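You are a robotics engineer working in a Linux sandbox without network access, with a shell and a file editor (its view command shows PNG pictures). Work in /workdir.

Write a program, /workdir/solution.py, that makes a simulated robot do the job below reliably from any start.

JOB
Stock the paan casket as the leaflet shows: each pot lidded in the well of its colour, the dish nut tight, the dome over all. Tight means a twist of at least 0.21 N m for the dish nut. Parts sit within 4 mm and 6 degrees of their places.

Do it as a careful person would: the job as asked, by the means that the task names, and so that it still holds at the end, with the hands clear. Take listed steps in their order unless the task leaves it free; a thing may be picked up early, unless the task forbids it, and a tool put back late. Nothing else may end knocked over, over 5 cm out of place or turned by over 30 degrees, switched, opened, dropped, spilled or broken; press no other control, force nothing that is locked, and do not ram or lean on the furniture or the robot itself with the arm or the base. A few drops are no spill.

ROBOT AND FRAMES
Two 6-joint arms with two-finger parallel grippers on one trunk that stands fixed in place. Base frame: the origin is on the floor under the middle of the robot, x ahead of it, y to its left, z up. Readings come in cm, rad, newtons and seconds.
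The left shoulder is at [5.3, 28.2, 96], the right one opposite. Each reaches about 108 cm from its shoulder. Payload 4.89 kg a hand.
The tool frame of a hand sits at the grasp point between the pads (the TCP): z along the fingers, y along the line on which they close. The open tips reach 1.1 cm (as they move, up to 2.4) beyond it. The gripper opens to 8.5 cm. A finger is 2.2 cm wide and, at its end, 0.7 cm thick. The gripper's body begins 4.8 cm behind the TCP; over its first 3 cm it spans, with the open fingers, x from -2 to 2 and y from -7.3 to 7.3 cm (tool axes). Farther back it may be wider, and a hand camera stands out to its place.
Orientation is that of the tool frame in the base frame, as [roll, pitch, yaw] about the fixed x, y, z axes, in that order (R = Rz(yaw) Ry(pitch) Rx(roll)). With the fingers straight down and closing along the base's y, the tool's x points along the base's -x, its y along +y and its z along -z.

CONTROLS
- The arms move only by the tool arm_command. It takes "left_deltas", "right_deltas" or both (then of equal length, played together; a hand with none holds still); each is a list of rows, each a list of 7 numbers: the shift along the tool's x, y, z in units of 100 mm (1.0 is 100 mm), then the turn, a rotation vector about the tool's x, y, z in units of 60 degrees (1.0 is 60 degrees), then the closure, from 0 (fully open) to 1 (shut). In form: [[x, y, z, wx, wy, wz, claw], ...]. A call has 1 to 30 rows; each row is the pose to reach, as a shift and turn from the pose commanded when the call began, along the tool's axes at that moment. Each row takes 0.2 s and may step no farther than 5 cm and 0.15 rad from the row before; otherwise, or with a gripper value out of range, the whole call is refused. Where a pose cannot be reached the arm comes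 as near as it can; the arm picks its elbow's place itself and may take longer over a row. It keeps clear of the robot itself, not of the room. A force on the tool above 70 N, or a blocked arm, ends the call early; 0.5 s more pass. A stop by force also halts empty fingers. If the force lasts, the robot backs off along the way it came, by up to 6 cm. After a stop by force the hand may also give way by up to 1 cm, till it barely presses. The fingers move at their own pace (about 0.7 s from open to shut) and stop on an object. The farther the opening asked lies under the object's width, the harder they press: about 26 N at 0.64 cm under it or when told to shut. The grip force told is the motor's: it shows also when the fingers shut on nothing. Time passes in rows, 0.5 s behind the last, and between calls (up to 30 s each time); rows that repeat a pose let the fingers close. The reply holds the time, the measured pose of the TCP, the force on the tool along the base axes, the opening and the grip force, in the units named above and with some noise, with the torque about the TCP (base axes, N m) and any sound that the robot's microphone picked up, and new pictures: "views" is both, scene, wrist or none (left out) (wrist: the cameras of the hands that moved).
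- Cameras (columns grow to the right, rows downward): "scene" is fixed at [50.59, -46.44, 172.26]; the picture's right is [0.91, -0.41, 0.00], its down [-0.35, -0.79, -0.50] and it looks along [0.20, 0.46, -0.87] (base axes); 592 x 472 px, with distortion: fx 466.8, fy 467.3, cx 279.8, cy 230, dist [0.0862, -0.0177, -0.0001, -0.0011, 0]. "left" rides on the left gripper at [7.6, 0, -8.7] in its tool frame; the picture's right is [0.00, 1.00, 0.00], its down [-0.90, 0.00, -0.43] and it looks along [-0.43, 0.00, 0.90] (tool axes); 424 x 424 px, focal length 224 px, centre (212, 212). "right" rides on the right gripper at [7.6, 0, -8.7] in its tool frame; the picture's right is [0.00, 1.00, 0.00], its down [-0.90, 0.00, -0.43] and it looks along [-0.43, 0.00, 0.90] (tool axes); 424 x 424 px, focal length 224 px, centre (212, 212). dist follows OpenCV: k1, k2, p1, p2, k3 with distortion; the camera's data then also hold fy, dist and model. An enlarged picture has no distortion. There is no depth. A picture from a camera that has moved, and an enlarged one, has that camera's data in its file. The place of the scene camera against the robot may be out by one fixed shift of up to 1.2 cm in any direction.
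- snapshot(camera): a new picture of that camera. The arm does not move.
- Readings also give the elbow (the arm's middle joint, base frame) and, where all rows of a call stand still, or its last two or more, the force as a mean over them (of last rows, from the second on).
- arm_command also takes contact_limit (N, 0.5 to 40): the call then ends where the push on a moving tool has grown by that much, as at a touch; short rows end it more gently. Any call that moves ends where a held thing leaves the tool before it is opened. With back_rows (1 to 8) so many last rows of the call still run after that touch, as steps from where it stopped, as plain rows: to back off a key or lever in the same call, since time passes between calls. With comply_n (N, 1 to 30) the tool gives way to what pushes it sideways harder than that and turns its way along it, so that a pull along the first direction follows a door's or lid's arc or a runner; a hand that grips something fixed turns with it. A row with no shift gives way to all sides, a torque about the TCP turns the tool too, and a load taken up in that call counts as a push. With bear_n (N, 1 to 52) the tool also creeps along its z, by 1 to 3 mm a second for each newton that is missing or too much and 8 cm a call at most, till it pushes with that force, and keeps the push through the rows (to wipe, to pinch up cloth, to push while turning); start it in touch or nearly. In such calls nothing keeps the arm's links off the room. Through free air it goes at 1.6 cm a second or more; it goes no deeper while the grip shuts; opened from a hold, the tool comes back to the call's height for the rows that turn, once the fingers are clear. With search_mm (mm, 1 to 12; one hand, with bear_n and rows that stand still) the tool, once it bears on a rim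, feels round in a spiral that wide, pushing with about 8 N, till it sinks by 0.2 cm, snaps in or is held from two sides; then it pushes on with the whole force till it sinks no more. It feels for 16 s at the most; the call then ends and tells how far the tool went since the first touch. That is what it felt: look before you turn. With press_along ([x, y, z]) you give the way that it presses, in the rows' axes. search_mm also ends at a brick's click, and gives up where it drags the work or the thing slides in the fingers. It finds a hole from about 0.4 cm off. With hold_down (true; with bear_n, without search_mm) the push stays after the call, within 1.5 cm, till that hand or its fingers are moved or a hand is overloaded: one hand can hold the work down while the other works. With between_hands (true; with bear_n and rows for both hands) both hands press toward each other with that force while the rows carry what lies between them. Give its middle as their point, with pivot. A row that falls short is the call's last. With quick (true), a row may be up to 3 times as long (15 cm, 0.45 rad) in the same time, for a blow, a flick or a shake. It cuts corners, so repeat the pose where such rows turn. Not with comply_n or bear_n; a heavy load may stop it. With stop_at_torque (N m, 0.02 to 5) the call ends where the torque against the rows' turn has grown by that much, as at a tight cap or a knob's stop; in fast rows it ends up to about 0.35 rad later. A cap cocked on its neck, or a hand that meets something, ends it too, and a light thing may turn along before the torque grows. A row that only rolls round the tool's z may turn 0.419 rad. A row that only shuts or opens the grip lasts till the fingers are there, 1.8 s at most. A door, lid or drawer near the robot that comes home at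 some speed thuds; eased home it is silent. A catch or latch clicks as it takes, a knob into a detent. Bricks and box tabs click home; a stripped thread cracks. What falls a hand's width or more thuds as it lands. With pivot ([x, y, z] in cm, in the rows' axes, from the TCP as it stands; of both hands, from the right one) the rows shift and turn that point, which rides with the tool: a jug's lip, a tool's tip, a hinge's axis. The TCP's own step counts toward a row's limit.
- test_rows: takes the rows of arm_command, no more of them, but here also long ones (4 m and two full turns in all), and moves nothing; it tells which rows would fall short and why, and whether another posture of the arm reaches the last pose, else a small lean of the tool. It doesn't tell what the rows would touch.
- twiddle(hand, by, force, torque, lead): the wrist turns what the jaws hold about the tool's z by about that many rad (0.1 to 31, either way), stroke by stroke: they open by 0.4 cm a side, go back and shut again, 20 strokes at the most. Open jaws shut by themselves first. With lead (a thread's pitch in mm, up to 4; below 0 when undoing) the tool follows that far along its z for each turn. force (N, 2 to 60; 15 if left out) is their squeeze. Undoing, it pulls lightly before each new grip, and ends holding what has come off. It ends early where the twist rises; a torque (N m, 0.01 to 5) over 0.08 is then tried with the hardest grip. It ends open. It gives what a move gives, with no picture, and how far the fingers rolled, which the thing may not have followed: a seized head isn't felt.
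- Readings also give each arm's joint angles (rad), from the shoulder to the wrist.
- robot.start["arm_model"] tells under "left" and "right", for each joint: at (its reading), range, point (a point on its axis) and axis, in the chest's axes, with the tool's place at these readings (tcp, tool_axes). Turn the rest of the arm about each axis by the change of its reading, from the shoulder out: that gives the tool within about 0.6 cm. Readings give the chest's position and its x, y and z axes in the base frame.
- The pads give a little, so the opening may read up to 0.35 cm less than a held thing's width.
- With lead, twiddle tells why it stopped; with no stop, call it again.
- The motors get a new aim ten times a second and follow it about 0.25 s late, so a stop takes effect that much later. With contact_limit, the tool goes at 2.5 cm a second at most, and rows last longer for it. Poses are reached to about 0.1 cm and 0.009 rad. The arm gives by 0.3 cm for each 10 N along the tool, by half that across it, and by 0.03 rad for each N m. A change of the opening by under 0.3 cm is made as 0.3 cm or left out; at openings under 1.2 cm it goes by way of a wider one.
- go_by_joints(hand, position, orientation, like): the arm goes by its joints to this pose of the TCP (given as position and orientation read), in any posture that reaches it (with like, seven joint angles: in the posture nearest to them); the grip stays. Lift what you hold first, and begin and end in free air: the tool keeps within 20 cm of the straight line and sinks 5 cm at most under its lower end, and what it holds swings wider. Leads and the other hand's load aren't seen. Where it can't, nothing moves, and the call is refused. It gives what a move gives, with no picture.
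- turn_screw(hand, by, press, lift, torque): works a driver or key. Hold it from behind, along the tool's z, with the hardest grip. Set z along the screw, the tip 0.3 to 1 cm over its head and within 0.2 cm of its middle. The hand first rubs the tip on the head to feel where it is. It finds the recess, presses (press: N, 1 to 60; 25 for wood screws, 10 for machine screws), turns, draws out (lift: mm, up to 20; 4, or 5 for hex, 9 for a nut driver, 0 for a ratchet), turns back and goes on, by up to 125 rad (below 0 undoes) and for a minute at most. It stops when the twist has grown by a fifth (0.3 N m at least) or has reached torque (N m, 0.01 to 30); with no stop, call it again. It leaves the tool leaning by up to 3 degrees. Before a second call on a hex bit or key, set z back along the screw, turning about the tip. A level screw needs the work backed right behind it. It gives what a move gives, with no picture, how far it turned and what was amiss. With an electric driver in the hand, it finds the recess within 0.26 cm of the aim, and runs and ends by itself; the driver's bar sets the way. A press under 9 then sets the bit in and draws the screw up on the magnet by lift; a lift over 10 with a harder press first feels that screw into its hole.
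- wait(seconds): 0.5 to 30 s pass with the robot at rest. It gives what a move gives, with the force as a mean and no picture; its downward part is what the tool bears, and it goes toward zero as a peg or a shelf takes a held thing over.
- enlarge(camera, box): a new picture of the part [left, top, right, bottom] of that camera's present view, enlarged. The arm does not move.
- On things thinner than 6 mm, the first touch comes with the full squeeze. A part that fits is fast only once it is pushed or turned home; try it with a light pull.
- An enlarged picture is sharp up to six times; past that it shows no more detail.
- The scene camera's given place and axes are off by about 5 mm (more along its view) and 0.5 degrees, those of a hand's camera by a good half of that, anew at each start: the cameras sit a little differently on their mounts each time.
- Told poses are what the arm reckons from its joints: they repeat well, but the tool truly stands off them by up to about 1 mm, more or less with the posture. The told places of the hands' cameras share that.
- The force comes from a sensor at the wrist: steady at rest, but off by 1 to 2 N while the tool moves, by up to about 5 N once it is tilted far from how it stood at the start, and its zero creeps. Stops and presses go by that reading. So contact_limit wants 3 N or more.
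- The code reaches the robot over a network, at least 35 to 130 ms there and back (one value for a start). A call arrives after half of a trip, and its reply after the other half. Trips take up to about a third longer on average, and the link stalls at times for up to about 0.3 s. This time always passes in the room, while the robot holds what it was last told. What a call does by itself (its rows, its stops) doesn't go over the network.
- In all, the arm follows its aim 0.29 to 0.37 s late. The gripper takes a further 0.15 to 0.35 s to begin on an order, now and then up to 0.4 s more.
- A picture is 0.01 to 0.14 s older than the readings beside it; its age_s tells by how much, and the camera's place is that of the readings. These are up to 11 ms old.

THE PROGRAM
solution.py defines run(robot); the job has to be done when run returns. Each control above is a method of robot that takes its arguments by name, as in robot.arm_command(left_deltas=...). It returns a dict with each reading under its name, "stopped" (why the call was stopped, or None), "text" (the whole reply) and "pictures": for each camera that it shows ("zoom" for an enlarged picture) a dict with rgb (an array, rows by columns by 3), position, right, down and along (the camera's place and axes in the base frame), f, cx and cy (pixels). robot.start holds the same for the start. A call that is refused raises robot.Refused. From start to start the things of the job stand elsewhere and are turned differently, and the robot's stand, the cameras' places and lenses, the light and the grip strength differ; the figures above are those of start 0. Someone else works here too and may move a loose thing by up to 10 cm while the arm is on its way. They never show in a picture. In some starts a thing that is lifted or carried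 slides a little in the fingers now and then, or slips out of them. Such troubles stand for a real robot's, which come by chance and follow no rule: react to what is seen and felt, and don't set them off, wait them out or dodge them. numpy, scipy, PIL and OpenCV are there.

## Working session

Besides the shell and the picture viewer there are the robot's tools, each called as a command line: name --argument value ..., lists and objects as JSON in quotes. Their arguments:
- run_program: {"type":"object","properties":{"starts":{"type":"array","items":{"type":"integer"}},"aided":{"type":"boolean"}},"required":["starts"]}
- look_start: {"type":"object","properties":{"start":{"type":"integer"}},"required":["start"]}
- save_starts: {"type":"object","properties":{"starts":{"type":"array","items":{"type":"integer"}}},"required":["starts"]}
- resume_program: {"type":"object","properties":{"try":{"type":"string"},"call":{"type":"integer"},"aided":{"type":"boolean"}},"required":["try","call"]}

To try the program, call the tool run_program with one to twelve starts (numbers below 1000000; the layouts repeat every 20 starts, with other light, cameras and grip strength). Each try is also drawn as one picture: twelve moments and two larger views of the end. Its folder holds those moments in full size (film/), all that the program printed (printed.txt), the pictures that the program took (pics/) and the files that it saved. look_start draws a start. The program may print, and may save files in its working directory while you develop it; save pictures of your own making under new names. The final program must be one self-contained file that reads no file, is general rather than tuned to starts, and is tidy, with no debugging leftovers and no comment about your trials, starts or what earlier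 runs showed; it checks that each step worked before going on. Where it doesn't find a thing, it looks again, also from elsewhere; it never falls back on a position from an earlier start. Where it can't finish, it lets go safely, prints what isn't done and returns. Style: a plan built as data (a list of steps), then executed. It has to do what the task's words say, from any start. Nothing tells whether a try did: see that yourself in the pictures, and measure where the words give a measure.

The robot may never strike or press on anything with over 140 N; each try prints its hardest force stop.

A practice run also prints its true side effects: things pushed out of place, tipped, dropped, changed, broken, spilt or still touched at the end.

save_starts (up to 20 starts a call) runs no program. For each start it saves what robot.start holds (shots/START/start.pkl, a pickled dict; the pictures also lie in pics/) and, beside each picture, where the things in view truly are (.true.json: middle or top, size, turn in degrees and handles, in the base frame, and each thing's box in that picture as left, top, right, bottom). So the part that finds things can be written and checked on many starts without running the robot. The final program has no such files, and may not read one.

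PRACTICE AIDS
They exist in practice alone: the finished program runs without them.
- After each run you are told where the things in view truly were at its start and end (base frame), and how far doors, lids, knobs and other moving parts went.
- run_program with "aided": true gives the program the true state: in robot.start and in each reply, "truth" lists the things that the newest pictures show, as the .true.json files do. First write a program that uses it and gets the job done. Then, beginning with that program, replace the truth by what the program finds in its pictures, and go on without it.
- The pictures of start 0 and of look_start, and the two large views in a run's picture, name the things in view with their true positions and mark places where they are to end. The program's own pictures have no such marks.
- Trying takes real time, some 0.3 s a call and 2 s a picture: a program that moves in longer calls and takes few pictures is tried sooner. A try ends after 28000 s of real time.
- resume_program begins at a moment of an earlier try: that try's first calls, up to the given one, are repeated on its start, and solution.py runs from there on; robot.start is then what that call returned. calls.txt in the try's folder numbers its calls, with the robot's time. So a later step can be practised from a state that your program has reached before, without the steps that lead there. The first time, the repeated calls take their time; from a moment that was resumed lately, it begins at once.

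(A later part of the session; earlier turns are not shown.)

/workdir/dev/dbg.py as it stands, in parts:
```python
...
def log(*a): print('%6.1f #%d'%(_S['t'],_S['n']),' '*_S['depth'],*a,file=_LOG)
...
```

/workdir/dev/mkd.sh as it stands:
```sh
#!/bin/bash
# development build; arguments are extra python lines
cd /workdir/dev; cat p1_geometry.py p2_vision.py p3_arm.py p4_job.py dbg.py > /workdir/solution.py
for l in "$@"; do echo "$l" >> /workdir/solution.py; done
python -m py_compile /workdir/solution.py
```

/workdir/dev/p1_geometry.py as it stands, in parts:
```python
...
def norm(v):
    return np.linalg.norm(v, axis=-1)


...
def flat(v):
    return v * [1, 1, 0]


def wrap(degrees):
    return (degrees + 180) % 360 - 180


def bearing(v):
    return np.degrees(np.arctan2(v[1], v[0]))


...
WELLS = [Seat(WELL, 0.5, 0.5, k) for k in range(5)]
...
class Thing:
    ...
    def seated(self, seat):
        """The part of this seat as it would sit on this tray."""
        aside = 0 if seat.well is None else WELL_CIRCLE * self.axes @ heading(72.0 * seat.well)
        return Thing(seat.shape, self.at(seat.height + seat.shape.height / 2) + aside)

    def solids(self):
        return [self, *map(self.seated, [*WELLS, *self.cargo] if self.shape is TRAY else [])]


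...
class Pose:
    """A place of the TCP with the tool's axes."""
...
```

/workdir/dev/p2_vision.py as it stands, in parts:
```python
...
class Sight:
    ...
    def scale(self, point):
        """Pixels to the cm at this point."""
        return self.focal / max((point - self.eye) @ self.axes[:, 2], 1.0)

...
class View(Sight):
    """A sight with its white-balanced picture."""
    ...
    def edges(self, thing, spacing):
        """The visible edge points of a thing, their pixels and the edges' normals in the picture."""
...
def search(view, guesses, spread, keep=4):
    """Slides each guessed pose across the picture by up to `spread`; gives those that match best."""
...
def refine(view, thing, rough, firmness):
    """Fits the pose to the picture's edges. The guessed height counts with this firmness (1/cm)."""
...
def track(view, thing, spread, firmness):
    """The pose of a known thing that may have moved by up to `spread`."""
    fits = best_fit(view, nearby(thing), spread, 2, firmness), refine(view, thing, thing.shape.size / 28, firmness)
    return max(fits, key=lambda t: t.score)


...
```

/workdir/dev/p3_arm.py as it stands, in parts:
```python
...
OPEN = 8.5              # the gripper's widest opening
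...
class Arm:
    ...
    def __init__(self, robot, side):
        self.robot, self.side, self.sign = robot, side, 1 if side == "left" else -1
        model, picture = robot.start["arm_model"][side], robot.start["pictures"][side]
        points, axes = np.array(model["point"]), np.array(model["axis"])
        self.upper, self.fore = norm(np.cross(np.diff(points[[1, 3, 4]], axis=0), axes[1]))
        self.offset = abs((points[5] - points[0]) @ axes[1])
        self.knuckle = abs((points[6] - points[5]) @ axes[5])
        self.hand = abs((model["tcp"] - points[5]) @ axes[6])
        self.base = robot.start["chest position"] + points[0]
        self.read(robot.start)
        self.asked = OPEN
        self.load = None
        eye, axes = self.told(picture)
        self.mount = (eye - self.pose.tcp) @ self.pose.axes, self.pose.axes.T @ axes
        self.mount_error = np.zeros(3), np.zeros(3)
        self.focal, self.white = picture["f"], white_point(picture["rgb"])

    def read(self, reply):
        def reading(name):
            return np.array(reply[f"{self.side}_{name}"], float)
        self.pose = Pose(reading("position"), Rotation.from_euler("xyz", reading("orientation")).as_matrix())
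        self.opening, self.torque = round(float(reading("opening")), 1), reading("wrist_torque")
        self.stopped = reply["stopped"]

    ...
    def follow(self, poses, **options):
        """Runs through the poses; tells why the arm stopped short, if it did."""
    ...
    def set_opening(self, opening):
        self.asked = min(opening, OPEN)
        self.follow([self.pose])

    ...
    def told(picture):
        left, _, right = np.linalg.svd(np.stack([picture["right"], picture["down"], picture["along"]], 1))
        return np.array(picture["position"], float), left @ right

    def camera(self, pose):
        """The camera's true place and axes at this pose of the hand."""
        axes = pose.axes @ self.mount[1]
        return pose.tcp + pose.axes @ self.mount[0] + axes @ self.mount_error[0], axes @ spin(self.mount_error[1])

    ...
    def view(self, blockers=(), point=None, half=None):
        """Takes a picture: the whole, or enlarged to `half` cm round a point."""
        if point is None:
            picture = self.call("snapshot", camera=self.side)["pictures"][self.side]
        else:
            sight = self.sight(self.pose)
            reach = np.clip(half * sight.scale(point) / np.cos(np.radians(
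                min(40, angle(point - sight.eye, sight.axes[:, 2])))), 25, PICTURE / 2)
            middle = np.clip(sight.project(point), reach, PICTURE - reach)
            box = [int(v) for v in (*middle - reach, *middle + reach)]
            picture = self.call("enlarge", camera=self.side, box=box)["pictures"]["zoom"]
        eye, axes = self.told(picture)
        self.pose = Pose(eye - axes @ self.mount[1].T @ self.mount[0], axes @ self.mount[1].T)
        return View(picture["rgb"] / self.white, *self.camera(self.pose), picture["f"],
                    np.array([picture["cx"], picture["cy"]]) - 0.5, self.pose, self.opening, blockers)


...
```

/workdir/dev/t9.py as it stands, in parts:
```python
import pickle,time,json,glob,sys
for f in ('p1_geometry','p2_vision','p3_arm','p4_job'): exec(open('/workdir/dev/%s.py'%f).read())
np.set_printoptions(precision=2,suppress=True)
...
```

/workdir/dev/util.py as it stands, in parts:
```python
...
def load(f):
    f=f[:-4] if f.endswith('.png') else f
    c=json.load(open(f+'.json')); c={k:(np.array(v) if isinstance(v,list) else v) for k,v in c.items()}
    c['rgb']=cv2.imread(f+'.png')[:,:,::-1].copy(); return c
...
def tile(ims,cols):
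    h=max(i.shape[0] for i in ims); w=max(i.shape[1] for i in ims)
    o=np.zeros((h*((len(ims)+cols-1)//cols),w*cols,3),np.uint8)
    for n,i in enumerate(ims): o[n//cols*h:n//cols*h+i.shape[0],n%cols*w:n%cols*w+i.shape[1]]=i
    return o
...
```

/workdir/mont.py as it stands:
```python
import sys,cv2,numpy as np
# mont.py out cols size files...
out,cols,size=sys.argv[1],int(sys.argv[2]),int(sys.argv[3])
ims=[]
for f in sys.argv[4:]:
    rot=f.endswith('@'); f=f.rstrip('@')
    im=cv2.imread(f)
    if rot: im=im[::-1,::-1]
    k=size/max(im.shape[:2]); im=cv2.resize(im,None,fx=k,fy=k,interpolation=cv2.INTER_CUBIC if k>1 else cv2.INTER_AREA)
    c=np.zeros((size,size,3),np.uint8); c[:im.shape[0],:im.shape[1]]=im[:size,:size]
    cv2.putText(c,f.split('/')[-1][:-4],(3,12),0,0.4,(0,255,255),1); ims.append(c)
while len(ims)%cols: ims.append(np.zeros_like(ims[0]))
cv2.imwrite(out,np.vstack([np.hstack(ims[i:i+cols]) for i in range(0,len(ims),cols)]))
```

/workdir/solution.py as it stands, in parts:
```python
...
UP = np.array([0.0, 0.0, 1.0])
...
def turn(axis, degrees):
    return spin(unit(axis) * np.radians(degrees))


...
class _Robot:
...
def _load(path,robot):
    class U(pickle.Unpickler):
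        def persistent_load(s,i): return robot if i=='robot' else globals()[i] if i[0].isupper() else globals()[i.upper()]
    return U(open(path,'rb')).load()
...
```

View /tmp/a.png

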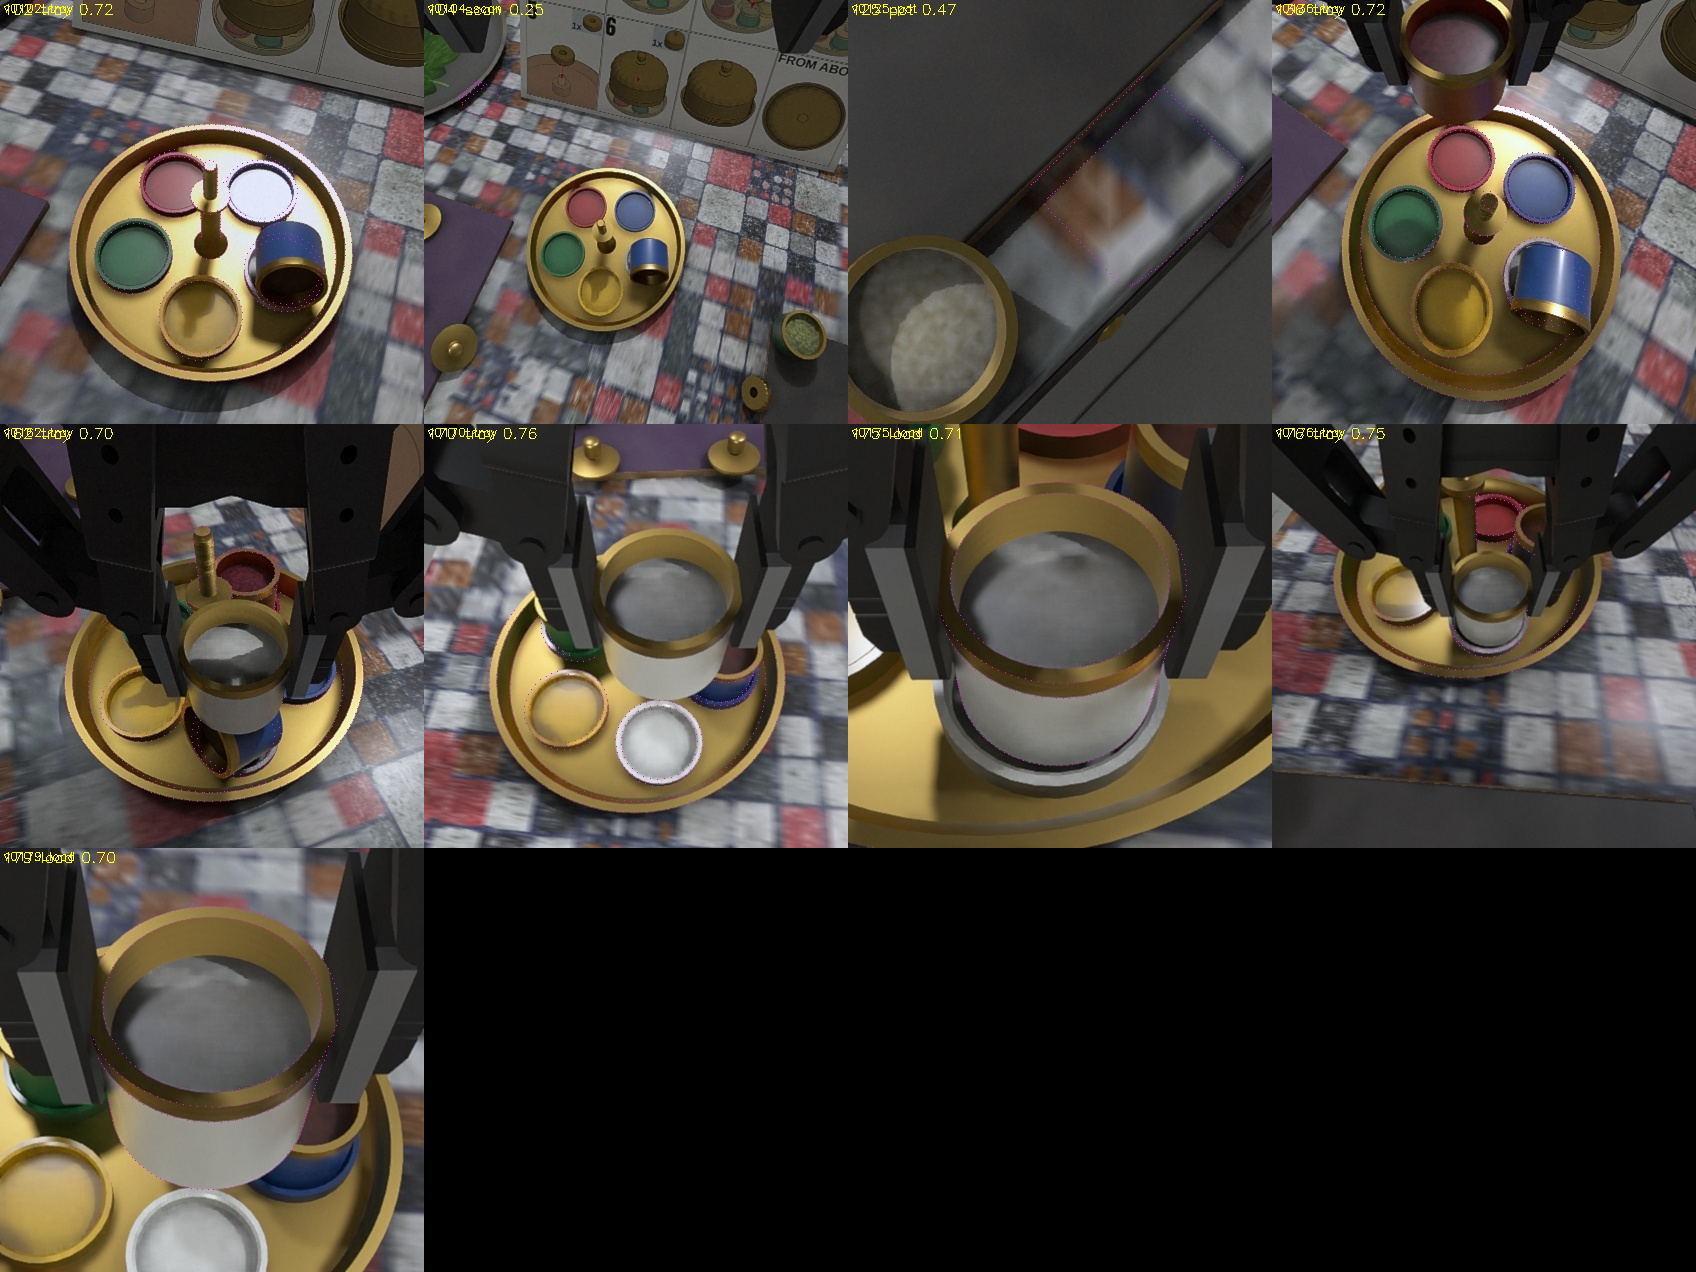

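```bash
cd /workdir && python mont.py /tmp/a.png 2 848 runs/010_start14/v0175*.jpg runs/010_start14/v0170*.jpg; grep -h "mount" runs/010_start*/log.txt | cut -c1-100; for s in 0 1 6 12 14 19; do echo "== $s"; grep "load <" runs/010_start$s/log.txt | sed 's/.*load <\([a-z]*\).*s\([0-9.]*\).*in hand \[\([^]]*\)\].*/\1 \2 \3/' | awk '{printf "%s:%s(%s) ", substr($1,1,1), $4, $2}' | cut -c1-900; echo; grep "= lower" runs/010_start$s/log.txt | awk '{printf "%s ", $NF}'; echo; done
```

```text
  33.6 #15    = mount [0.08 0.27 0.27] [0.47 0.01 0.05] table 76.05 [-0.27  0.78  0.7   0.66  0.    
  65.0 #28    = mount [-0.25  0.08 -0.03] [ 0.21  0.05 -0.11] table 76.16 [-0.27  0.78  0.7   0.66  
 119.1 #43    = mount [-0.06 -0.17  0.7 ] [ 0.33  0.29 -0.06] table 76.10 [ 0.68  0.65 -0.    0.   -
 150.7 #56    = mount [ 0.09  0.23 -0.43] [ 0.24 -0.4   0.06] table 76.01 [ 0.68  0.65 -0.    0.   -
  33.6 #15    = mount [-0.18 -0.02  0.38] [-0.23  0.14 -0.04] table 75.89 [ 0.96  0.04 -0.49  0.72  
  62.6 #27    = mount [ 0.1   0.11 -0.08] [-0.21 -0.14  0.2 ] table 76.05 [ 0.96  0.04 -0.49  0.72  
  34.4 #15    = mount [0.36 0.36 0.73] [-0.07  0.03  0.15] table 76.18 [-0.66 -0.62  0.96  0.01 -0.4
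  64.0 #27    = mount [-0.28  0.16  0.27] [-0.05  0.1  -0.08] table 76.05 [-0.66 -0.62  0.96  0.01 -
  35.2 #15    = mount [-0.15 -0.   -0.32] [-0.32  0.13 -0.12] table 76.14 [-0.01  0.   -0.67 -0.63  
  66.8 #28    = mount [-0.14 -0.22  0.29] [-0.15  0.18  0.13] table 76.06 [-0.01  0.   -0.67 -0.63  
  34.5 #15    = mount [ 0.17 -0.02  0.07] [-0.2   0.17 -0.36] table 76.05 [-0.63 -0.63  0.95  0.04 -
  64.4 #27    = mount [ 0.14 -0.06  0.3 ] [ 0.05  0.13 -0.2 ] table 76.06 [-0.63 -0.63  0.95  0.04 -
== 0
p:-0.04(0.78) p:-0.03(0.75) p:-0.04(0.70) p:-0.04(0.74) p:-0.04(0.72) p:-0.04(0.70) p:-0.03(0.78) p:-0.03(0.71) p:-0.03(0.64) p:-0.04(0.77) p:-0.04(0.78) p:-0.04(0.75) p:-0.03(0.83) p:-0.03(0.79) p:-0.03(0.68) l:0.(0.72) l:0.(0.67) l:-0.01(0.57) l:0.(0.70) l:-0.(0.63) l:0.(0.55) l:-0.(0.68) l:-0.(0.63) l:-0.(0.59) l:0.(0.73) l:0.01(0.71) l:0.01(0.63) l:-0.(0.72) l:0.(0.68) l:0.(0.54) d:-0.03(0.76) d:-0.04(0.71) d:-0.04(0.72) n:-0.04(0.73) n:-0.04(0.71) n:-0.04(0.66) d:-0.(0.62) d:-0.01(0.56) d:-0.02(0.57) 

-0.05 -0.05 -0.08 -0.09 -0.09 -0.11 -0.04 -0.09 -0.16 -0.13 -0.03 -0.12 0.07 
== 1
p:0.01(0.79) p:0.01(0.72) p:0.01(0.72) p:0.02(0.79) p:0.02(0.77) p:0.02(0.72) p:0.01(0.72) p:0.01(0.68) p:0.02(0.72) p:0.02(0.73) p:0.02(0.76) p:0.02(0.76) p:0.02(0.78) p:0.02(0.84) p:0.02(0.66) l:0.03(0.67) l:0.01(0.61) l:0.01(0.55) l:0.01(0.68) l:0.01(0.64) l:0.02(0.58) l:0.01(0.71) l:0.(0.65) l:0.01(0.54) l:0.03(0.66) l:0.03(0.66) l:0.03(0.57) l:0.03(0.69) l:0.03(0.62) l:0.02(0.55) d:0.01(0.72) d:0.02(0.72) d:0.02(0.72) n:0.08(0.69) n:0.09(0.65) n:0.08(0.50) d:0.04(0.60) d:0.03(0.53) d:0.03(0.61) 

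-0.01 -0.01 -0.05 -0.05 -0.02 -0.06 -0.10 -0.08 -0.09 -0.11 -0.04 -0.03 0.02 
== 6
p:-0.07(0.68) p:-0.06(0.67) p:-0.07(0.64) p:-0.07(0.75) p:-0.07(0.67) p:-0.07(0.66) p:-0.07(0.76) p:-0.06(0.68) p:-0.06(0.70) p:-0.07(0.73) p:-0.07(0.72) p:-0.07(0.67) p:-0.07(0.75) p:-0.07(0.73) p:-0.07(0.75) l:-0.01(0.65) l:-0.01(0.65) l:-0.01(0.57) l:-0.01(0.64) l:-0.01(0.61) l:-0.01(0.61) l:-0.01(0.68) l:-0.02(0.60) l:-0.(0.58) l:0.(0.64) l:-0.01(0.61) l:-0.01(0.56) l:-0.01(0.65) l:-0.01(0.60) l:-0.01(0.59) d:-0.07(0.67) d:-0.07(0.70) d:-0.07(0.70) n:-0.07(0.67) n:-0.07(0.76) n:-0.07(0.69) d:-0.04(0.58) d:-0.03(0.54) d:-0.03(0.60) 

-0.06 -0.07 0.00 -0.05 0.01 -0.11 -0.09 -0.05 -0.06 -0.11 -0.00 -0.17 0.06 
== 12
p:0.05(0.74) p:0.05(0.79) p:0.05(0.72) p:0.05(0.73) p:0.05(0.76) p:0.05(0.68) p:0.05(0.71) p:0.05(0.70) p:0.05(0.71) p:0.05(0.70) p:0.05(0.69) p:0.05(0.78) p:0.05(0.69) p:0.05(0.72) p:0.05(0.70) p:0.05(0.69) p:0.05(0.71) p:0.05(0.69) p:0.05(0.77) p:0.05(0.68) p:0.05(0.70) p:0.05(0.69) p:0.05(0.70) p:0.05(0.69) p:0.05(0.69) p:0.05(0.76) p:0.05(0.68) p:0.05(0.70) p:0.05(0.69) p:0.05(0.70) p:0.05(0.71) p:0.05(0.68) p:0.05(0.75) p:0.05(0.68) p:0.05(0.69) p:0.05(0.69) p:0.05(0.69) p:0.05(0.70) p:0.05(0.73) 

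-0.03 4.56 4.51 4.59 4.49 4.51 4.48 4.46 4.43 4.47 4.47 4.44 4.49 4.42 4.39 4.40 
== 14
p:0.12(0.79) p:0.13(0.73) p:0.12(0.72) p:0.12(0.78) p:0.12(0.72) p:0.12(0.73) p:0.12(0.77) p:0.12(0.70) p:0.12(0.70) p:0.12(0.70) p:0.12(0.71) p:0.12(0.70) p:0.12(0.70) p:0.13(0.78) p:0.13(0.71) p:0.13(0.71) p:0.13(0.71) p:0.13(0.69) p:0.12(0.73) p:0.12(0.72) p:0.12(0.71) p:0.12(0.78) p:0.12(0.69) p:0.12(0.70) l:0.03(0.68) l:0.03(0.64) l:0.02(0.58) l:0.03(0.67) l:0.03(0.68) l:0.02(0.63) l:0.03(0.73) l:0.03(0.66) l:0.05(0.57) l:0.03(0.67) l:0.02(0.65) l:0.03(0.57) l:0.03(0.73) l:0.03(0.66) l:0.02(0.64) d:0.12(0.69) d:0.12(0.74) d:0.12(0.73) n:0.12(0.78) n:0.12(0.73) n:0.12(0.76) d:0.02(0.54) d:0.02(0.58) d:0.(0.56) 

-0.06 -0.08 0.34 0.37 0.35 0.36 -0.03 -0.09 -0.09 -0.15 -0.10 -0.13 -0.14 -0.11 -0.02 -0.12 -0.22 
== 19
p:0.(0.72) p:0.(0.73) p:0.(0.68) p:0.01(0.75) p:0.(0.75) p:0.01(0.73) p:-0.(0.81) p:-0.(0.68) p:0.(0.66) p:0.(0.81) p:0.(0.72) p:0.(0.71) p:0.(0.71) p:-0.(0.72) p:0.(0.65) l:-0.07(0.70) l:-0.07(0.65) l:-0.06(0.64) l:-0.04(0.65) l:-0.07(0.67) l:-0.06(0.62) l:-0.05(0.66) l:-0.07(0.66) l:-0.07(0.61) l:-0.07(0.68) l:-0.07(0.65) l:-0.07(0.57) l:-0.05(0.70) l:-0.06(0.68) l:-0.06(0.68) d:0.(0.67) d:-0.(0.70) d:-0.(0.71) n:0.01(0.76) n:0.01(0.75) n:0.(0.75) d:-0.08(0.63) d:-0.09(0.54) d:-0.08(0.55) 

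-0.02 0.01 -0.05 -0.04 0.00 -0.14 -0.14 -0.13 -0.11 -0.09 0.03 -0.41 -0.12 
```

View /tmp/a.png

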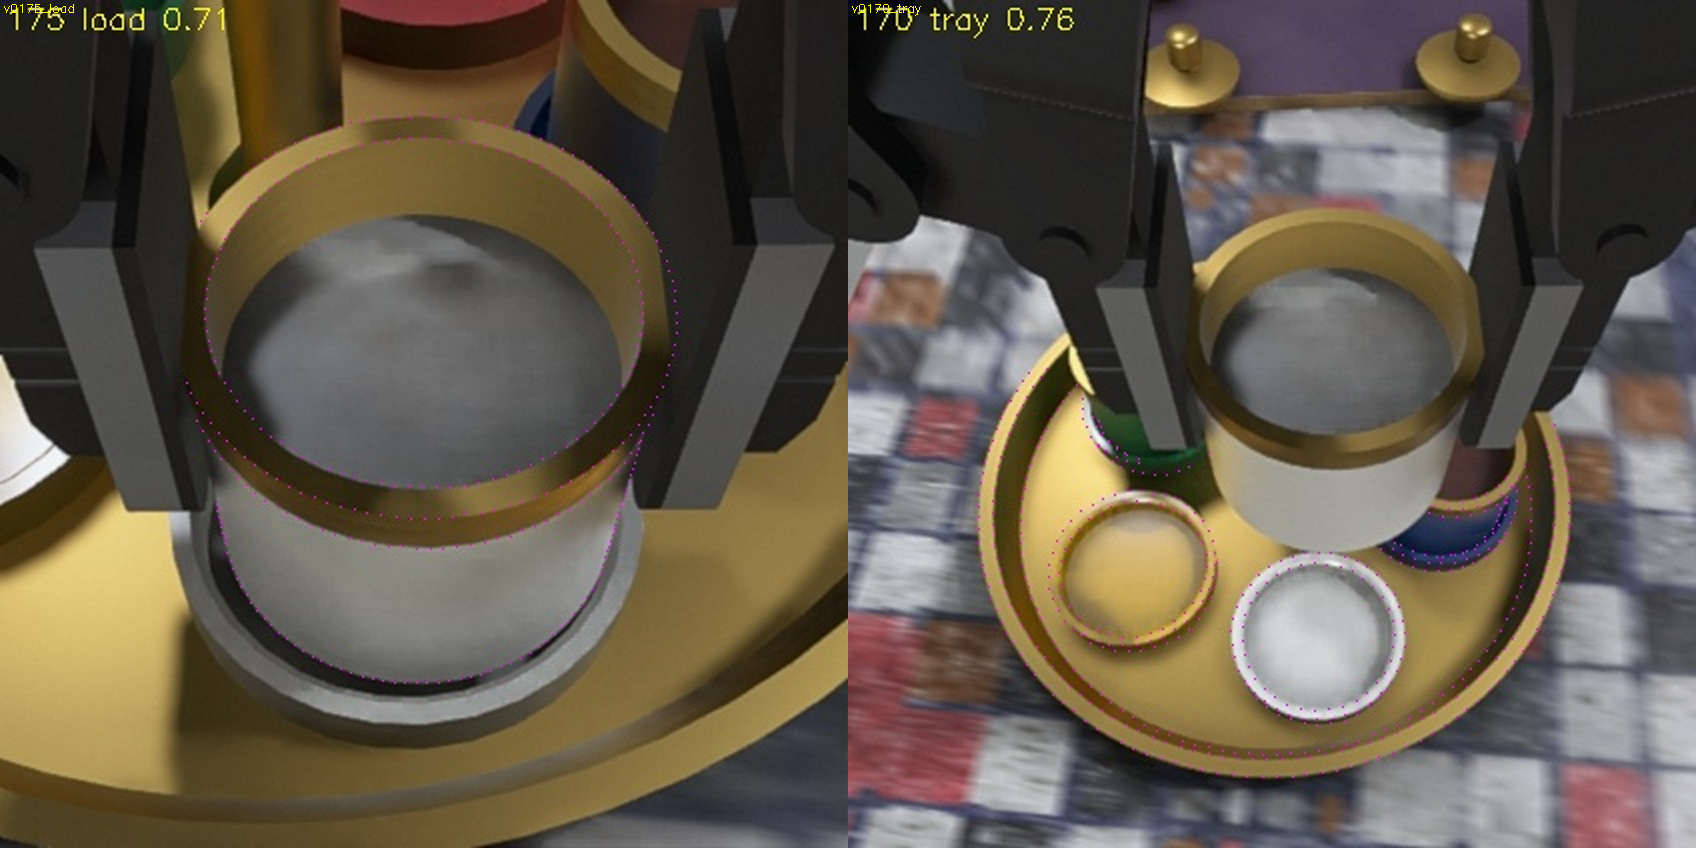

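```bash
cd /workdir && ls runs/010_start14/pics | wc -l; ls runs/010_start14/pics | sed -n '1,8p;100,130p' | tr '\n' ' '; echo; sed -n 157,178p runs/010_start14/calls.txt | tr '\n' ';'; cat dev/util.py; du -sh runs
```

```text
378
000_left.json 000_left.png 000_right.json 000_right.png 000_scene.json 000_scene.png 004_right.json 004_right.png 136_zoom.png 139_zoom.json 139_zoom.png 145_zoom.json 145_zoom.png 148_zoom.json 148_zoom.png 149_zoom.json 149_zoom.png 153_zoom.json 153_zoom.png 154_zoom.json 154_zoom.png 159_zoom.json 159_zoom.png 160_zoom.json 160_zoom.png 162_zoom.json 162_zoom.png 168_zoom.json 168_zoom.png 171_zoom.json 171_zoom.png 172_zoom.json 172_zoom.png 176_zoom.json 176_zoom.png 177_zoom.json 177_zoom.png 181_zoom.json 181_zoom.png 
157 441.9 s enlarge;158 446.7 s arm_command;159 446.8 s enlarge;160 447.2 s enlarge;161 449.9 s arm_command;162 455.1 s arm_command;163 457.9 s arm_command;164 459.7 s arm_command;165 459.8 s enlarge;166 460.2 s enlarge;167 464.0 s arm_command;168 466.2 s arm_command;169 466.3 s enlarge;170 466.7 s enlarge;171 469.4 s arm_command;172 474.6 s arm_command;173 477.3 s arm_command;174 479.2 s arm_command;175 479.3 s enlarge;176 479.7 s enlarge;177 483.5 s arm_command;178 485.8 s arm_command;import json,cv2,numpy as np
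def load(f):
    f=f[:-4] if f.endswith('.png') else f
    c=json.load(open(f+'.json')); c={k:(np.array(v) if isinstance(v,list) else v) for k,v in c.items()}
    c['rgb']=cv2.imread(f+'.png')[:,:,::-1].copy(); return c
def proj(c,P):
    d=np.asarray(P,float)-c['position']; z=d@c['along']
    return np.stack([c['cx']+c['f']*(d@c['right'])/z,c['cy']+c['f']*(d@c['down'])/z],-1)
def plane(c,o,ex,ey,xr,yr,k,grid=0.5):
    xs=np.arange(xr[0],xr[1],1/k); ys=np.arange(yr[1],yr[0],-1/k)
    P=np.asarray(o)+xs[None,:,None]*ex+ys[:,None,None]*ey
    uv=proj(c,P).astype(np.float32)-0.5
    im=cv2.remap(c['rgb'][:,:,::-1].copy(),uv[...,0],uv[...,1],cv2.INTER_CUBIC)
    im=(255*(im/255.)**0.7).astype(np.uint8)
    ov=im.copy()
    for x in np.arange(np.ceil(xr[0]/grid)*grid,xr[1],grid):
        u=int(round((x-xr[0])*k)); cv2.line(ov,(u,0),(u,im.shape[0]),(255,255,0),1); cv2.putText(im,'%g'%round(x,2),(u+1,10),0,0.35,(255,255,255));cv2.putText(ov,'%g'%round(x,2),(u+1,10),0,0.35,(255,255,255))
    for y in np.arange(np.ceil(yr[0]/grid)*grid,yr[1],grid):
        v=int(round((yr[1]-y)*k)); cv2.line(ov,(0,v),(im.shape[1],v),(255,255,0),1); cv2.putText(im,'%g'%round(y,2),(1,v-1),0,0.35,(255,255,255));cv2.putText(ov,'%g'%round(y,2),(1,v-1),0,0.35,(255,255,255))
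    return cv2.addWeighted(im,0.65,ov,0.35,0)
def side(c,o,xr,yr,k,grid=0.5):
    o=np.array(o,float); d=o-c['position']; d[2]=0; d/=np.linalg.norm(d)
    return plane(c,o,np.array([d[1],-d[0],0]),np.array([0,0,1.]),xr,yr,k,grid)
def tile(ims,cols):
    h=max(i.shape[0] for i in ims); w=max(i.shape[1] for i in ims)
    o=np.zeros((h*((len(ims)+cols-1)//cols),w*cols,3),np.uint8)
    for n,i in enumerate(ims): o[n//cols*h:n//cols*h+i.shape[0],n%cols*w:n%cols*w+i.shape[1]]=i
    return o
import pickle,glob
def data():
    return {int(f.split('start')[1].split('/')[0]):pickle.load(open(f,'rb')) for f in sorted(glob.glob('/workdir/runs/008_*/data.pkl'))}
def bgr(p,s=None,txt=''):
    im=p['rgb'][::-1,::-1,::-1].copy()
    if s: im=cv2.resize(im,(s,s),interpolation=cv2.INTER_AREA)
    cv2.putText(im,txt,(2,11),0,0.4,(0,255,255)); return im
669M	runs
```

```bash
cd /workdir/dev && cat > off.py <<'EOF'
# offline access to the pictures of a run
import sys,glob,pickle,json,os,time
for _f in ('p1_geometry.py','p2_vision.py','p3_arm.py','p4_job.py'): exec(open('/workdir/dev/'+_f).read())
from util import load,tile
np.set_printoptions(precision=2,suppress=True,linewidth=200)
def state(path):
    class U(pickle.Unpickler):
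        def persistent_load(s,i): return None if i=='robot' else globals()[i] if i[0].isupper() else globals()[i.upper()]
        def find_class(s,m,n):
            return globals()[n] if n in('Job','Arm','Thing','Pose','Seat') else super().find_class(m,n)
    return U(open(path,'rb')).load()[0]
class Run:
    def __init__(s,d):
        s.d=d='/workdir/runs/'+d
        calls=[l.split() for l in open(d+'/calls.txt') if l[0].isdigit()]
        s.nums=[int(c[0]) for c in calls if c[3] in('enlarge','snapshot')]
        s.files=[f for f in sorted(glob.glob(d+'/pics/*.png'),key=lambda f:int(os.path.basename(f).split('_')[0])) if not os.path.basename(f).startswith('000')]
        s.states={int(f.split('_')[-2]):f for f in glob.glob(d+'/state_*.pkl')}
    def job(s,n): return state(s.states[max(k for k in s.states if k<=n)])
    def view(s,n,side,opening=8.5,job=None):
        job=job or s.job(n); arm=[a for a in job.arms if a.side==side][0]
        p=load(s.files[s.nums.index(n)]); eye,axes=arm.told(p)
        pose=Pose(eye-axes@arm.mount[1].T@arm.mount[0],axes@arm.mount[1].T)
        return View(p['rgb']/arm.white,*arm.camera(pose),p['f'],np.array([p['cx'],p['cy']])-0.5,pose,opening,[])
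def draw(v,things,k=2,txt='',size=None):
    im=np.clip(v.rgb[:,:,::-1],0,255).astype(np.uint8); im=cv2.resize(im,None,fx=k,fy=k,interpolation=cv2.INTER_CUBIC)
    for t,c in zip(things,[(255,0,255),(255,255,0),(0,255,0),(0,0,255)]*9):
        for q in v.edges(t,max(t.shape.size/25,4/v.scale(t.middle)))[1]: cv2.circle(im,tuple(np.round((q+0.5)*k-0.5).astype(int).tolist()),1 if k>1 else 0,c,-1)
    im=im[::-1,::-1].copy()
    if size: im=cv2.resize(im,(size,size),interpolation=cv2.INTER_AREA)
    cv2.putText(im,txt,(2,14),0,0.5,(0,255,255)); return im
EOF
cat > a1.py <<'EOF'
exec(open('/workdir/dev/off.py').read())
r=Run('010_start14'); print(len(r.nums),len(r.files))
job=r.job(150); tray=job.tray
ims=[]
for n in (149,160,166,170,176,180,186):
    v=r.view(n,'right',4.0,job)
    t=track(v,tray,1.0,3.0); out='%d tray %s yaw %.2f s%.2f |'%(n,t.middle,bearing(t.axes[:,0]),t.score)
    for k,w in enumerate(WELLS):
        well=t.seated(w); v.blockers=[s for i,s in enumerate(t.solids()) if i!=k+1]
        f=refine(v,well,0.08,30); o=f.middle-t.middle
        out+=' %d: r%.2f a%.1f s%.2f'%(k,norm(flat(o)),wrap(bearing(o)-72*k),f.score)
    v.blockers=[]
    print(out)
    if n==170: t170=t
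v=r.view(175,'right',4.0,job); ims.append(draw(v,[t170.seated(WELLS[4])]))
v=r.view(176,'right',4.0,job); ims.append(draw(v,[t170],4)[400:1248,400:1248])
cv2.imwrite('/tmp/a.png',tile(ims,2))
EOF
export OMP_NUM_THREADS=1; python a1.py
```

```text
186 186
149 tray [73.6  -5.5  80.79] yaw 2.39 s0.70 | 0: r4.92 a2.0 s0.53 1: r4.92 a2.0 s0.58 2: r4.88 a1.9 s0.59 3: r4.89 a2.4 s0.70 4: r4.95 a2.3 s0.58
160 tray [73.6  -5.55 80.8 ] yaw 2.31 s0.51 | 0: r4.93 a2.9 s0.33 1: r5.01 a2.6 s0.10 2: r4.92 a2.4 s0.35 3: r4.88 a2.4 s0.64 4: r4.89 a2.3 s0.78
166 tray [73.59 -5.53 80.78] yaw 2.37 s0.63 | 0: r4.87 a-0.3 s0.13 1: r4.91 a2.3 s0.72 2: r4.89 a2.4 s0.00 3: r4.90 a2.3 s0.58 4: r4.86 a2.4 s0.44
170 tray [73.58 -5.53 80.79] yaw 2.32 s0.51 | 0: r4.94 a2.9 s0.38 1: r4.85 a0.9 s0.10 2: r4.92 a2.5 s0.34 3: r4.87 a2.4 s0.63 4: r4.89 a2.3 s0.79
176 tray [73.59 -5.55 80.77] yaw 2.38 s0.64 | 0: r4.86 a0.3 s0.12 1: r4.90 a2.3 s0.71 2: r4.89 a2.4 s0.00 3: r4.91 a2.3 s0.59 4: r4.86 a2.2 s0.44
180 tray [73.61 -5.51 80.8 ] yaw 2.34 s0.51 | 0: r4.94 a3.0 s0.36 1: r4.88 a3.8 s0.12 2: r4.92 a2.4 s0.38 3: r4.88 a2.4 s0.64 4: r4.89 a2.3 s0.78
186 tray [73.6  -5.54 80.79] yaw 2.42 s0.64 | 0: r4.87 a0.5 s0.15 1: r4.90 a2.4 s0.71 2: r4.89 a2.4 s0.00 3: r4.91 a2.3 s0.60 4: r4.82 a2.6 s0.39
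```

View /tmp/a.png

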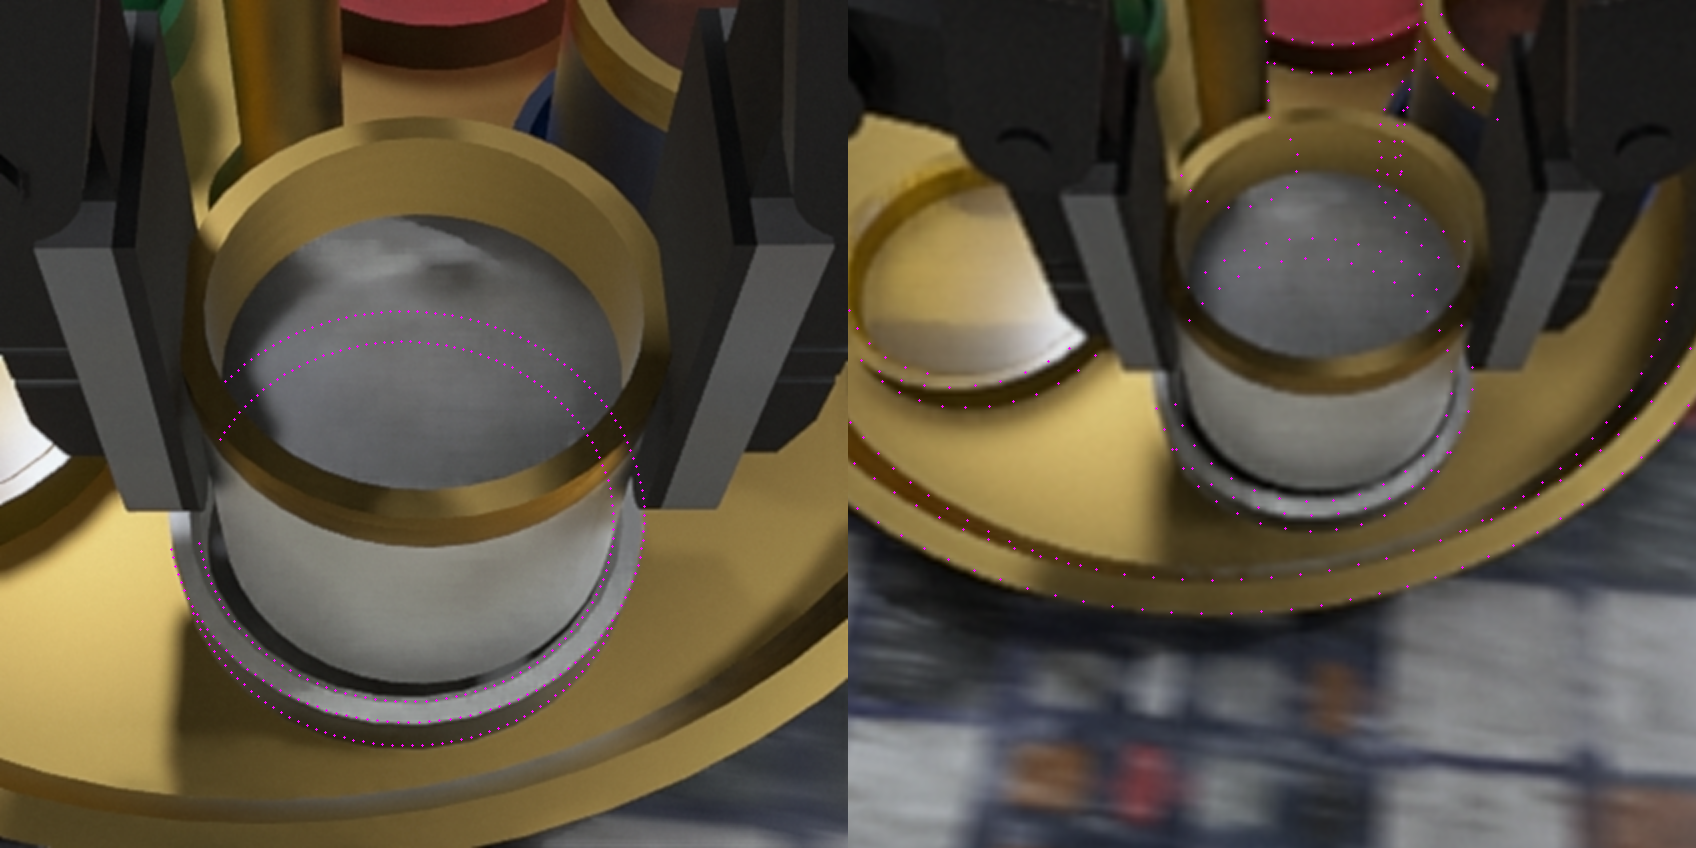

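```bash
cd /workdir/dev && cat > a2.py <<'EOF'
exec(open('/workdir/dev/off.py').read())
import re
for d in ('010_start14','010_start6','010_start19'):
    r=Run(d); job=r.job(150)
    print(d,[ (a.mount[0],np.degrees(Rotation.from_matrix(a.mount[1]).as_rotvec())) for a in job.arms])
    last={}
    for l in open(r.d+'/log.txt'):
        m=re.search(r'#(\d+) .*arm_command \[\[contact_limit (4|10)\]\] (\[[^\]]*\])',l)
        if m and int(m[1])+1 in r.nums:
            n=int(m[1])+1; p=np.array(eval(m[3]))
            vs=[r.view(n,s,4,job).hand for s in('right','left')]
            side='left' if 'left hand' in l else 'right'; h=vs[side=='left']
            print(n,side,p,'cam-read',h.tcp-p,'in tool',(h.tcp-p)@h.axes,'yaw %.0f'%bearing(-h.axes[:,0]))
EOF
python a2.py; cat ../runs/010_start14/pics/000_right.json; echo; cat ../runs/010_start14/pics/181_zoom.json
```

```text
010_start14 [(array([ 7.59,  0.08, -8.78]), array([-20.08, -19.92,  88.37])), (array([ 7.62,  0.02, -8.73]), array([-20.01, -19.99,  88.39]))]
122 right [78.52 -5.45 80.3 ] cam-read [0.03 0.   0.03] in tool [-0.03 -0.01 -0.03] yaw 17
143 right [69.53 -2.96 80.3 ] cam-read [-0.03  0.03  0.05] in tool [ 0.04  0.02 -0.05] yaw -18
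165 right [ 75.34 -10.13  80.68] cam-read [0.15 0.08 0.03] in tool [-0.07 -0.16 -0.02] yaw 96
175 right [ 75.36 -10.14  80.68] cam-read [0.14 0.05 0.01] in tool [-0.04 -0.14 -0.01] yaw 95
185 right [ 75.36 -10.12  80.67] cam-read [0.16 0.06 0.05] in tool [-0.04 -0.17 -0.04] yaw 96
216 right [ 75.36 -10.07  80.69] cam-read [0.13 0.04 0.02] in tool [-0.03 -0.13 -0.02] yaw 95
226 right [ 75.45 -10.11  80.3 ] cam-read [0.12 0.07 0.01] in tool [-0.06 -0.13 -0.01] yaw 95
247 right [75.13 -0.49 80.42] cam-read [0.12 0.03 0.03] in tool [-0.05 -0.11 -0.04] yaw 75
268 right [69.92 -8.64 80.23] cam-read [0.08 0.   0.02] in tool [-0.06 -0.04 -0.02] yaw 39
290 left [78.52 -5.36 83.  ] cam-read [-0.01 -0.01  0.02] in tool [ 0.01 -0.01 -0.02] yaw -27
311 left [74.88 -0.93 82.94] cam-read [-0.01  0.02  0.01] in tool [ 0.03  0.   -0.01] yaw -60
332 left [69.55 -2.9  83.  ] cam-read [-0.03 -0.01  0.02] in tool [ 0.02 -0.02 -0.02] yaw -33
372 left [69.77 -8.63 83.01] cam-read [-0.03 -0.03  0.04] in tool [ 0.02 -0.03 -0.04] yaw -6
393 left [ 75.27 -10.13  82.94] cam-read [-0.    0.    0.03] in tool [ 0.   -0.   -0.03] yaw -24
416 right [73.71 -5.57 85.4 ] cam-read [ 0.06 -0.01  0.03] in tool [-0.05 -0.04 -0.03] yaw 33
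439 right [72.01 -6.19 87.45] cam-read [ 0.1   0.02 -0.  ] in tool [-0.09 -0.01  0.05] yaw 18
528 left [73.36 -5.36 90.7 ] cam-read [-0.04 -0.   -0.  ] in tool [ 0.03 -0.02  0.  ] yaw -25
010_start6 [(array([ 7.56, -0.05, -8.77]), array([-19.99, -19.98,  88.43])), (array([ 7.65, -0.01, -8.75]), array([-20.01, -20.01,  88.37]))]
97 right [73.68 -9.37 80.12] cam-read [-0.02  0.    0.01] in tool [ 0.01  0.01 -0.01] yaw 28
118 right [82.04 -5.5  80.18] cam-read [-0.    0.    0.01] in tool [ 0.    0.   -0.01] yaw 22
139 right [73.04 -3.72 80.62] cam-read [0.05 0.05 0.01] in tool [-0.    0.08 -0.01] yaw -43
160 right [ 79.27 -10.61  80.28] cam-read [ 0.06 -0.1   0.01] in tool [ 0.12 -0.01 -0.01] yaw 115
182 right [78.21 -1.31 80.18] cam-read [0.14 0.06 0.  ] in tool [ 0.08  0.12 -0.01] yaw -101
205 left [82.06 -5.47 83.01] cam-read [ 0.01 -0.01 -0.  ] in tool [-0.01  0.    0.  ] yaw -38
244 left [78.23 -1.26 82.98] cam-read [ 0.01 -0.05 -0.05] in tool [-0.04 -0.02  0.05] yaw -57
265 left [72.88 -3.52 82.98] cam-read [ 0.01  0.01 -0.02] in tool [-0.    0.02  0.02] yaw -29
286 left [73.5  -9.42 83.01] cam-read [ 0.01  0.01 -0.06] in tool [-0.    0.01  0.06] yaw -2
309 left [78.98 -9.88 83.2 ] cam-read [ 0.02 -0.06  0.  ] in tool [-0.05 -0.    0.03] yaw -65
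332 right [77.25 -5.99 85.33] cam-read [-0.    0.03 -0.  ] in tool [-0.    0.03  0.  ] yaw 17
353 right [77.26 -5.99 87.22] cam-read [0.01 0.   0.01] in tool [-0.01 -0.   -0.01] yaw 17
421 left [77.07 -5.92 90.84] cam-read [ 0.02 -0.01 -0.01] in tool [-0.02  0.01  0.01] yaw -25
010_start19 [(array([ 7.57,  0.08, -8.79]), array([-19.84, -20.06,  88.48])), (array([ 7.61, -0.01, -8.72]), array([-19.84, -20.08,  88.39]))]
77 right [62.89 -8.72 80.3 ] cam-read [ 0.06 -0.01 -0.  ] in tool [-0.04 -0.04  0.  ] yaw 36
99 right [66.29 -0.02 80.28] cam-read [ 0.09 -0.02 -0.02] in tool [-0.01 -0.09  0.02] yaw 72
121 right [68.64 -8.98 80.29] cam-read [-0.04  0.05  0.03] in tool [ 0.06  0.01 -0.03] yaw -42
142 right [61.51 -3.12 80.32] cam-read [-0.03  0.02 -0.05] in tool [0.04 0.01 0.05] yaw -21
163 right [70.96 -3.54 80.4 ] cam-read [-0.   -0.04  0.  ] in tool [ 0.01 -0.04  0.  ] yaw 15
185 left [70.8  -3.57 83.01] cam-read [-0.01  0.    0.04] in tool [ 0.01 -0.   -0.04] yaw -31
206 left [66.38  0.01 82.98] cam-read [0.04 0.01 0.04] in tool [-0.01  0.04 -0.04] yaw -48
227 left [61.48 -3.06 82.91] cam-read [-0.03  0.03  0.  ] in tool [ 0.03  0.01 -0.  ] yaw -21
249 left [62.76 -8.7  83.01] cam-read [0.01 0.04 0.01] in tool [-0.01  0.04 -0.01] yaw 6
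271 left [68.86 -8.88 83.13] cam-read [-0.06  0.01  0.01] in tool [0.06 0.02 0.01] yaw 3
311 right [65.7  -4.97 85.53] cam-read [ 0.03 -0.01 -0.01] in tool [-0.02 -0.02  0.01] yaw 21
547 left [65.99 -4.97 90.69] cam-read [0.   0.01 0.02] in tool [ 0.    0.01 -0.02] yaw -28
{"position": [55.94, -28.14, 112.84], "right": [0.0002, 1.0, 0.0011], "down": [0.9025, -0.0006, 0.4306], "along": [0.4306, 0.0009, -0.9025], "f": 223.9, "cx": 212.0, "cy": 212.0, "age_s": 0.035}
{"position": [62.3, -0.48, 98.38], "right": [0.3157, 0.9488, 0.0032], "down": [0.8561, -0.2863, 0.4302], "along": [0.4091, -0.1331, -0.9028], "f": 1104.0, "cx": 236.7, "cy": 335.3, "age_s": 0.04}
```

```bash
cd /workdir/dev && python - <<'EOF'
p=open('p3_arm.py').read()
p=p.replace('''        self.read(robot.start)
        self.asked = OPEN''','''        self.bias = np.zeros(3)     # of the position readings against the camera's told place, which is steadier
        self.read(robot.start)
        self.asked = OPEN''')
p=p.replace('''        self.pose = Pose(reading("position"), Rotation''','''        self.pose = Pose(reading("position") - self.bias, Rotation''')
p=p.replace('''        self.pose = Pose(eye - axes @ self.mount[1].T @ self.mount[0], axes @ self.mount[1].T)
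''','''        pose = Pose(eye - axes @ self.mount[1].T @ self.mount[0], axes @ self.mount[1].T)
        self.pose, self.bias = pose, self.bias + self.pose.tcp - pose.tcp
''')
open('p3_arm.py','w').write(p)
EOF
ls ../runs/010_start19/state*s7*; sed -n 354,361p ../runs/010_start19/calls.txt
cat > x1.py <<'EOF'
def run(robot):
    robot=_Robot(robot); job,_=_load('/workdir/runs/010_start19/state_%s_s7.pkl'%X7,robot)
    arm=job.arms[0]; arm.bias=np.zeros(3); arm.read(robot.start); arm.asked=0
    def tr():
        r=robot.enlarge(camera='right',box=[112,112,312,312]); d={t['name']:t for t in r['truth']}
        return 'nut %s tray %s z %s keys %s'%(d['dish nut']['yaw'],d['paan casket tray']['yaw'],d['dish nut']['centre'],'right_position' in r)
    def turns(tag,n,deg,**o):
        for i in range(n):
            arm.follow([Pose(arm.pose.tcp,arm.pose.axes@turn(UP,d)) for d in (deg/2,deg,deg,deg)],**o)
            log(tag,i,'yaw %.1f'%bearing(-arm.pose.axes[:,0]),'T',arm.torque,tr() if i%3==2 else '')
    log('zero',arm.torque,tr(),robot.start['text'])
    turns('plain',12,1.2)
    r=robot.wait(seconds=2); log('wait',r['right_wrist_torque'])
    arm.set_opening(4.2); log('zero',arm.torque,tr()); arm.set_opening(0); log('zero',arm.torque,tr())
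    turns('fast',6,4.0)
    arm.set_opening(4.2); log('zero',arm.torque,tr()); arm.set_opening(0); log('zero',arm.torque,tr())
    turns('bear',9,3.0,bear_n=15)
    arm.set_opening(4.2); log('zero',arm.torque,tr()); arm.set_opening(0); log('zero',arm.torque,tr())
    turns('back',15,-1.5)
EOF
./mkd.sh; cat x1.py >> ../solution.py; echo "X7='$(ls ../runs/010_start19/state*s7* | head -1 | sed 's/.*state_\([0-9]*\)_.*/\1/')'" >> ../solution.py; tail -1 ../solution.py
```

```text
../runs/010_start19/state_317_s7.pkl
354 955.0 s enlarge
355 956.0 s enlarge
356 958.4 s arm_command
357 960.7 s arm_command
358 963.8 s arm_command
359 965.9 s arm_command
360 967.5 s arm_command
361 969.0 s arm_command
X7='317'
```

resume_program --try "010_start19" --call 359 --aided true

```text
start 19: the program ran to its end; ended at 1045 s after 70 calls; force stops 0; side effects: casket dish is still touched; casket nut is still touched; picture: runs/011_start19/film.png
truly, at the start (base frame, cm): paan casket tray middle [66.0, -4.9, 80.6], turned -75.0 degrees; white pot middle [69.2, -19.1, 78.3], turned -99.0 degrees; pot lid middle [53.6, 31.8, 78.0], turned -31.0 degrees; blue pot middle [59.7, -48.4, 78.5], turned 94.0 degrees; pot lid middle [73.0, 14.0, 77.8], turned -6.0 degrees; red pot middle [55.9, -20.1, 78.5], turned 0.0 degrees; pot lid middle [51.0, 17.4, 77.8], turned 117.0 degrees; green pot middle [54.7, -38.8, 78.5], turned -82.0 degrees; pot lid middle [62.6, 20.2, 78.0], turned 28.0 degrees; yellow pot middle [55.9, -31.7, 78.5], turned -24.0 degrees; pot lid middle [70.3, 22.1, 78.0], turned 67.0 degrees; leaf dish middle [74.0, -40.5, 77.5], turned -77.0 degrees; casket dome middle [68.1, 39.3, 83.8], turned -83.0 degrees; dish nut middle [65.7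, -50.9, 76.8], turned -106.0 degrees; pot board middle [62.0, -35.0, 76.4], turned -90.0 degrees; dome board middle [62.5, 29.6, 76.4], turned -89.0 degrees
truly, at the end (base frame, cm): paan casket tray middle [65.6, -5.0, 80.6], turned -88.0 degrees; white pot middle [70.6, -4.8, 78.2], turned -7.0 degrees; pot lid middle [70.6, -4.7, 80.5], turned -78.0 degrees; pot lid middle [61.8, -7.9, 80.5], turned 75.0 degrees; red pot middle [61.6, -2.2, 78.2], turned -43.0 degrees; pot lid middle [67.4, -9.5, 80.5], turned 111.0 degrees; green pot middle [61.8, -8.0, 78.2], turned -47.0 degrees; pot lid middle [67.1, -0.3, 80.5], turned -24.0 degrees; pot lid middle [61.7, -2.1, 80.5], turned 39.0 degrees; leaf dish middle [65.7, -4.9, 83.2], turned -59.0 degrees; casket dome middle [68.1, 39.3, 83.8], turned -83.0 degrees; dish nut middle [65.6, -5.0, 84.7], turned -19.0 degrees; leaflet middle [93.3, -3.9, 89.3], turned -85.0 degrees; pot board middle [62.0, -35.0, 76.4], turned -90.0 degrees; dome board middle [62.5, 29.6, 76.4], turned -89.0 degrees; steel cup of fennel seeds middle [93.0, -35.0, 78.0], turned -90.0 degrees
```

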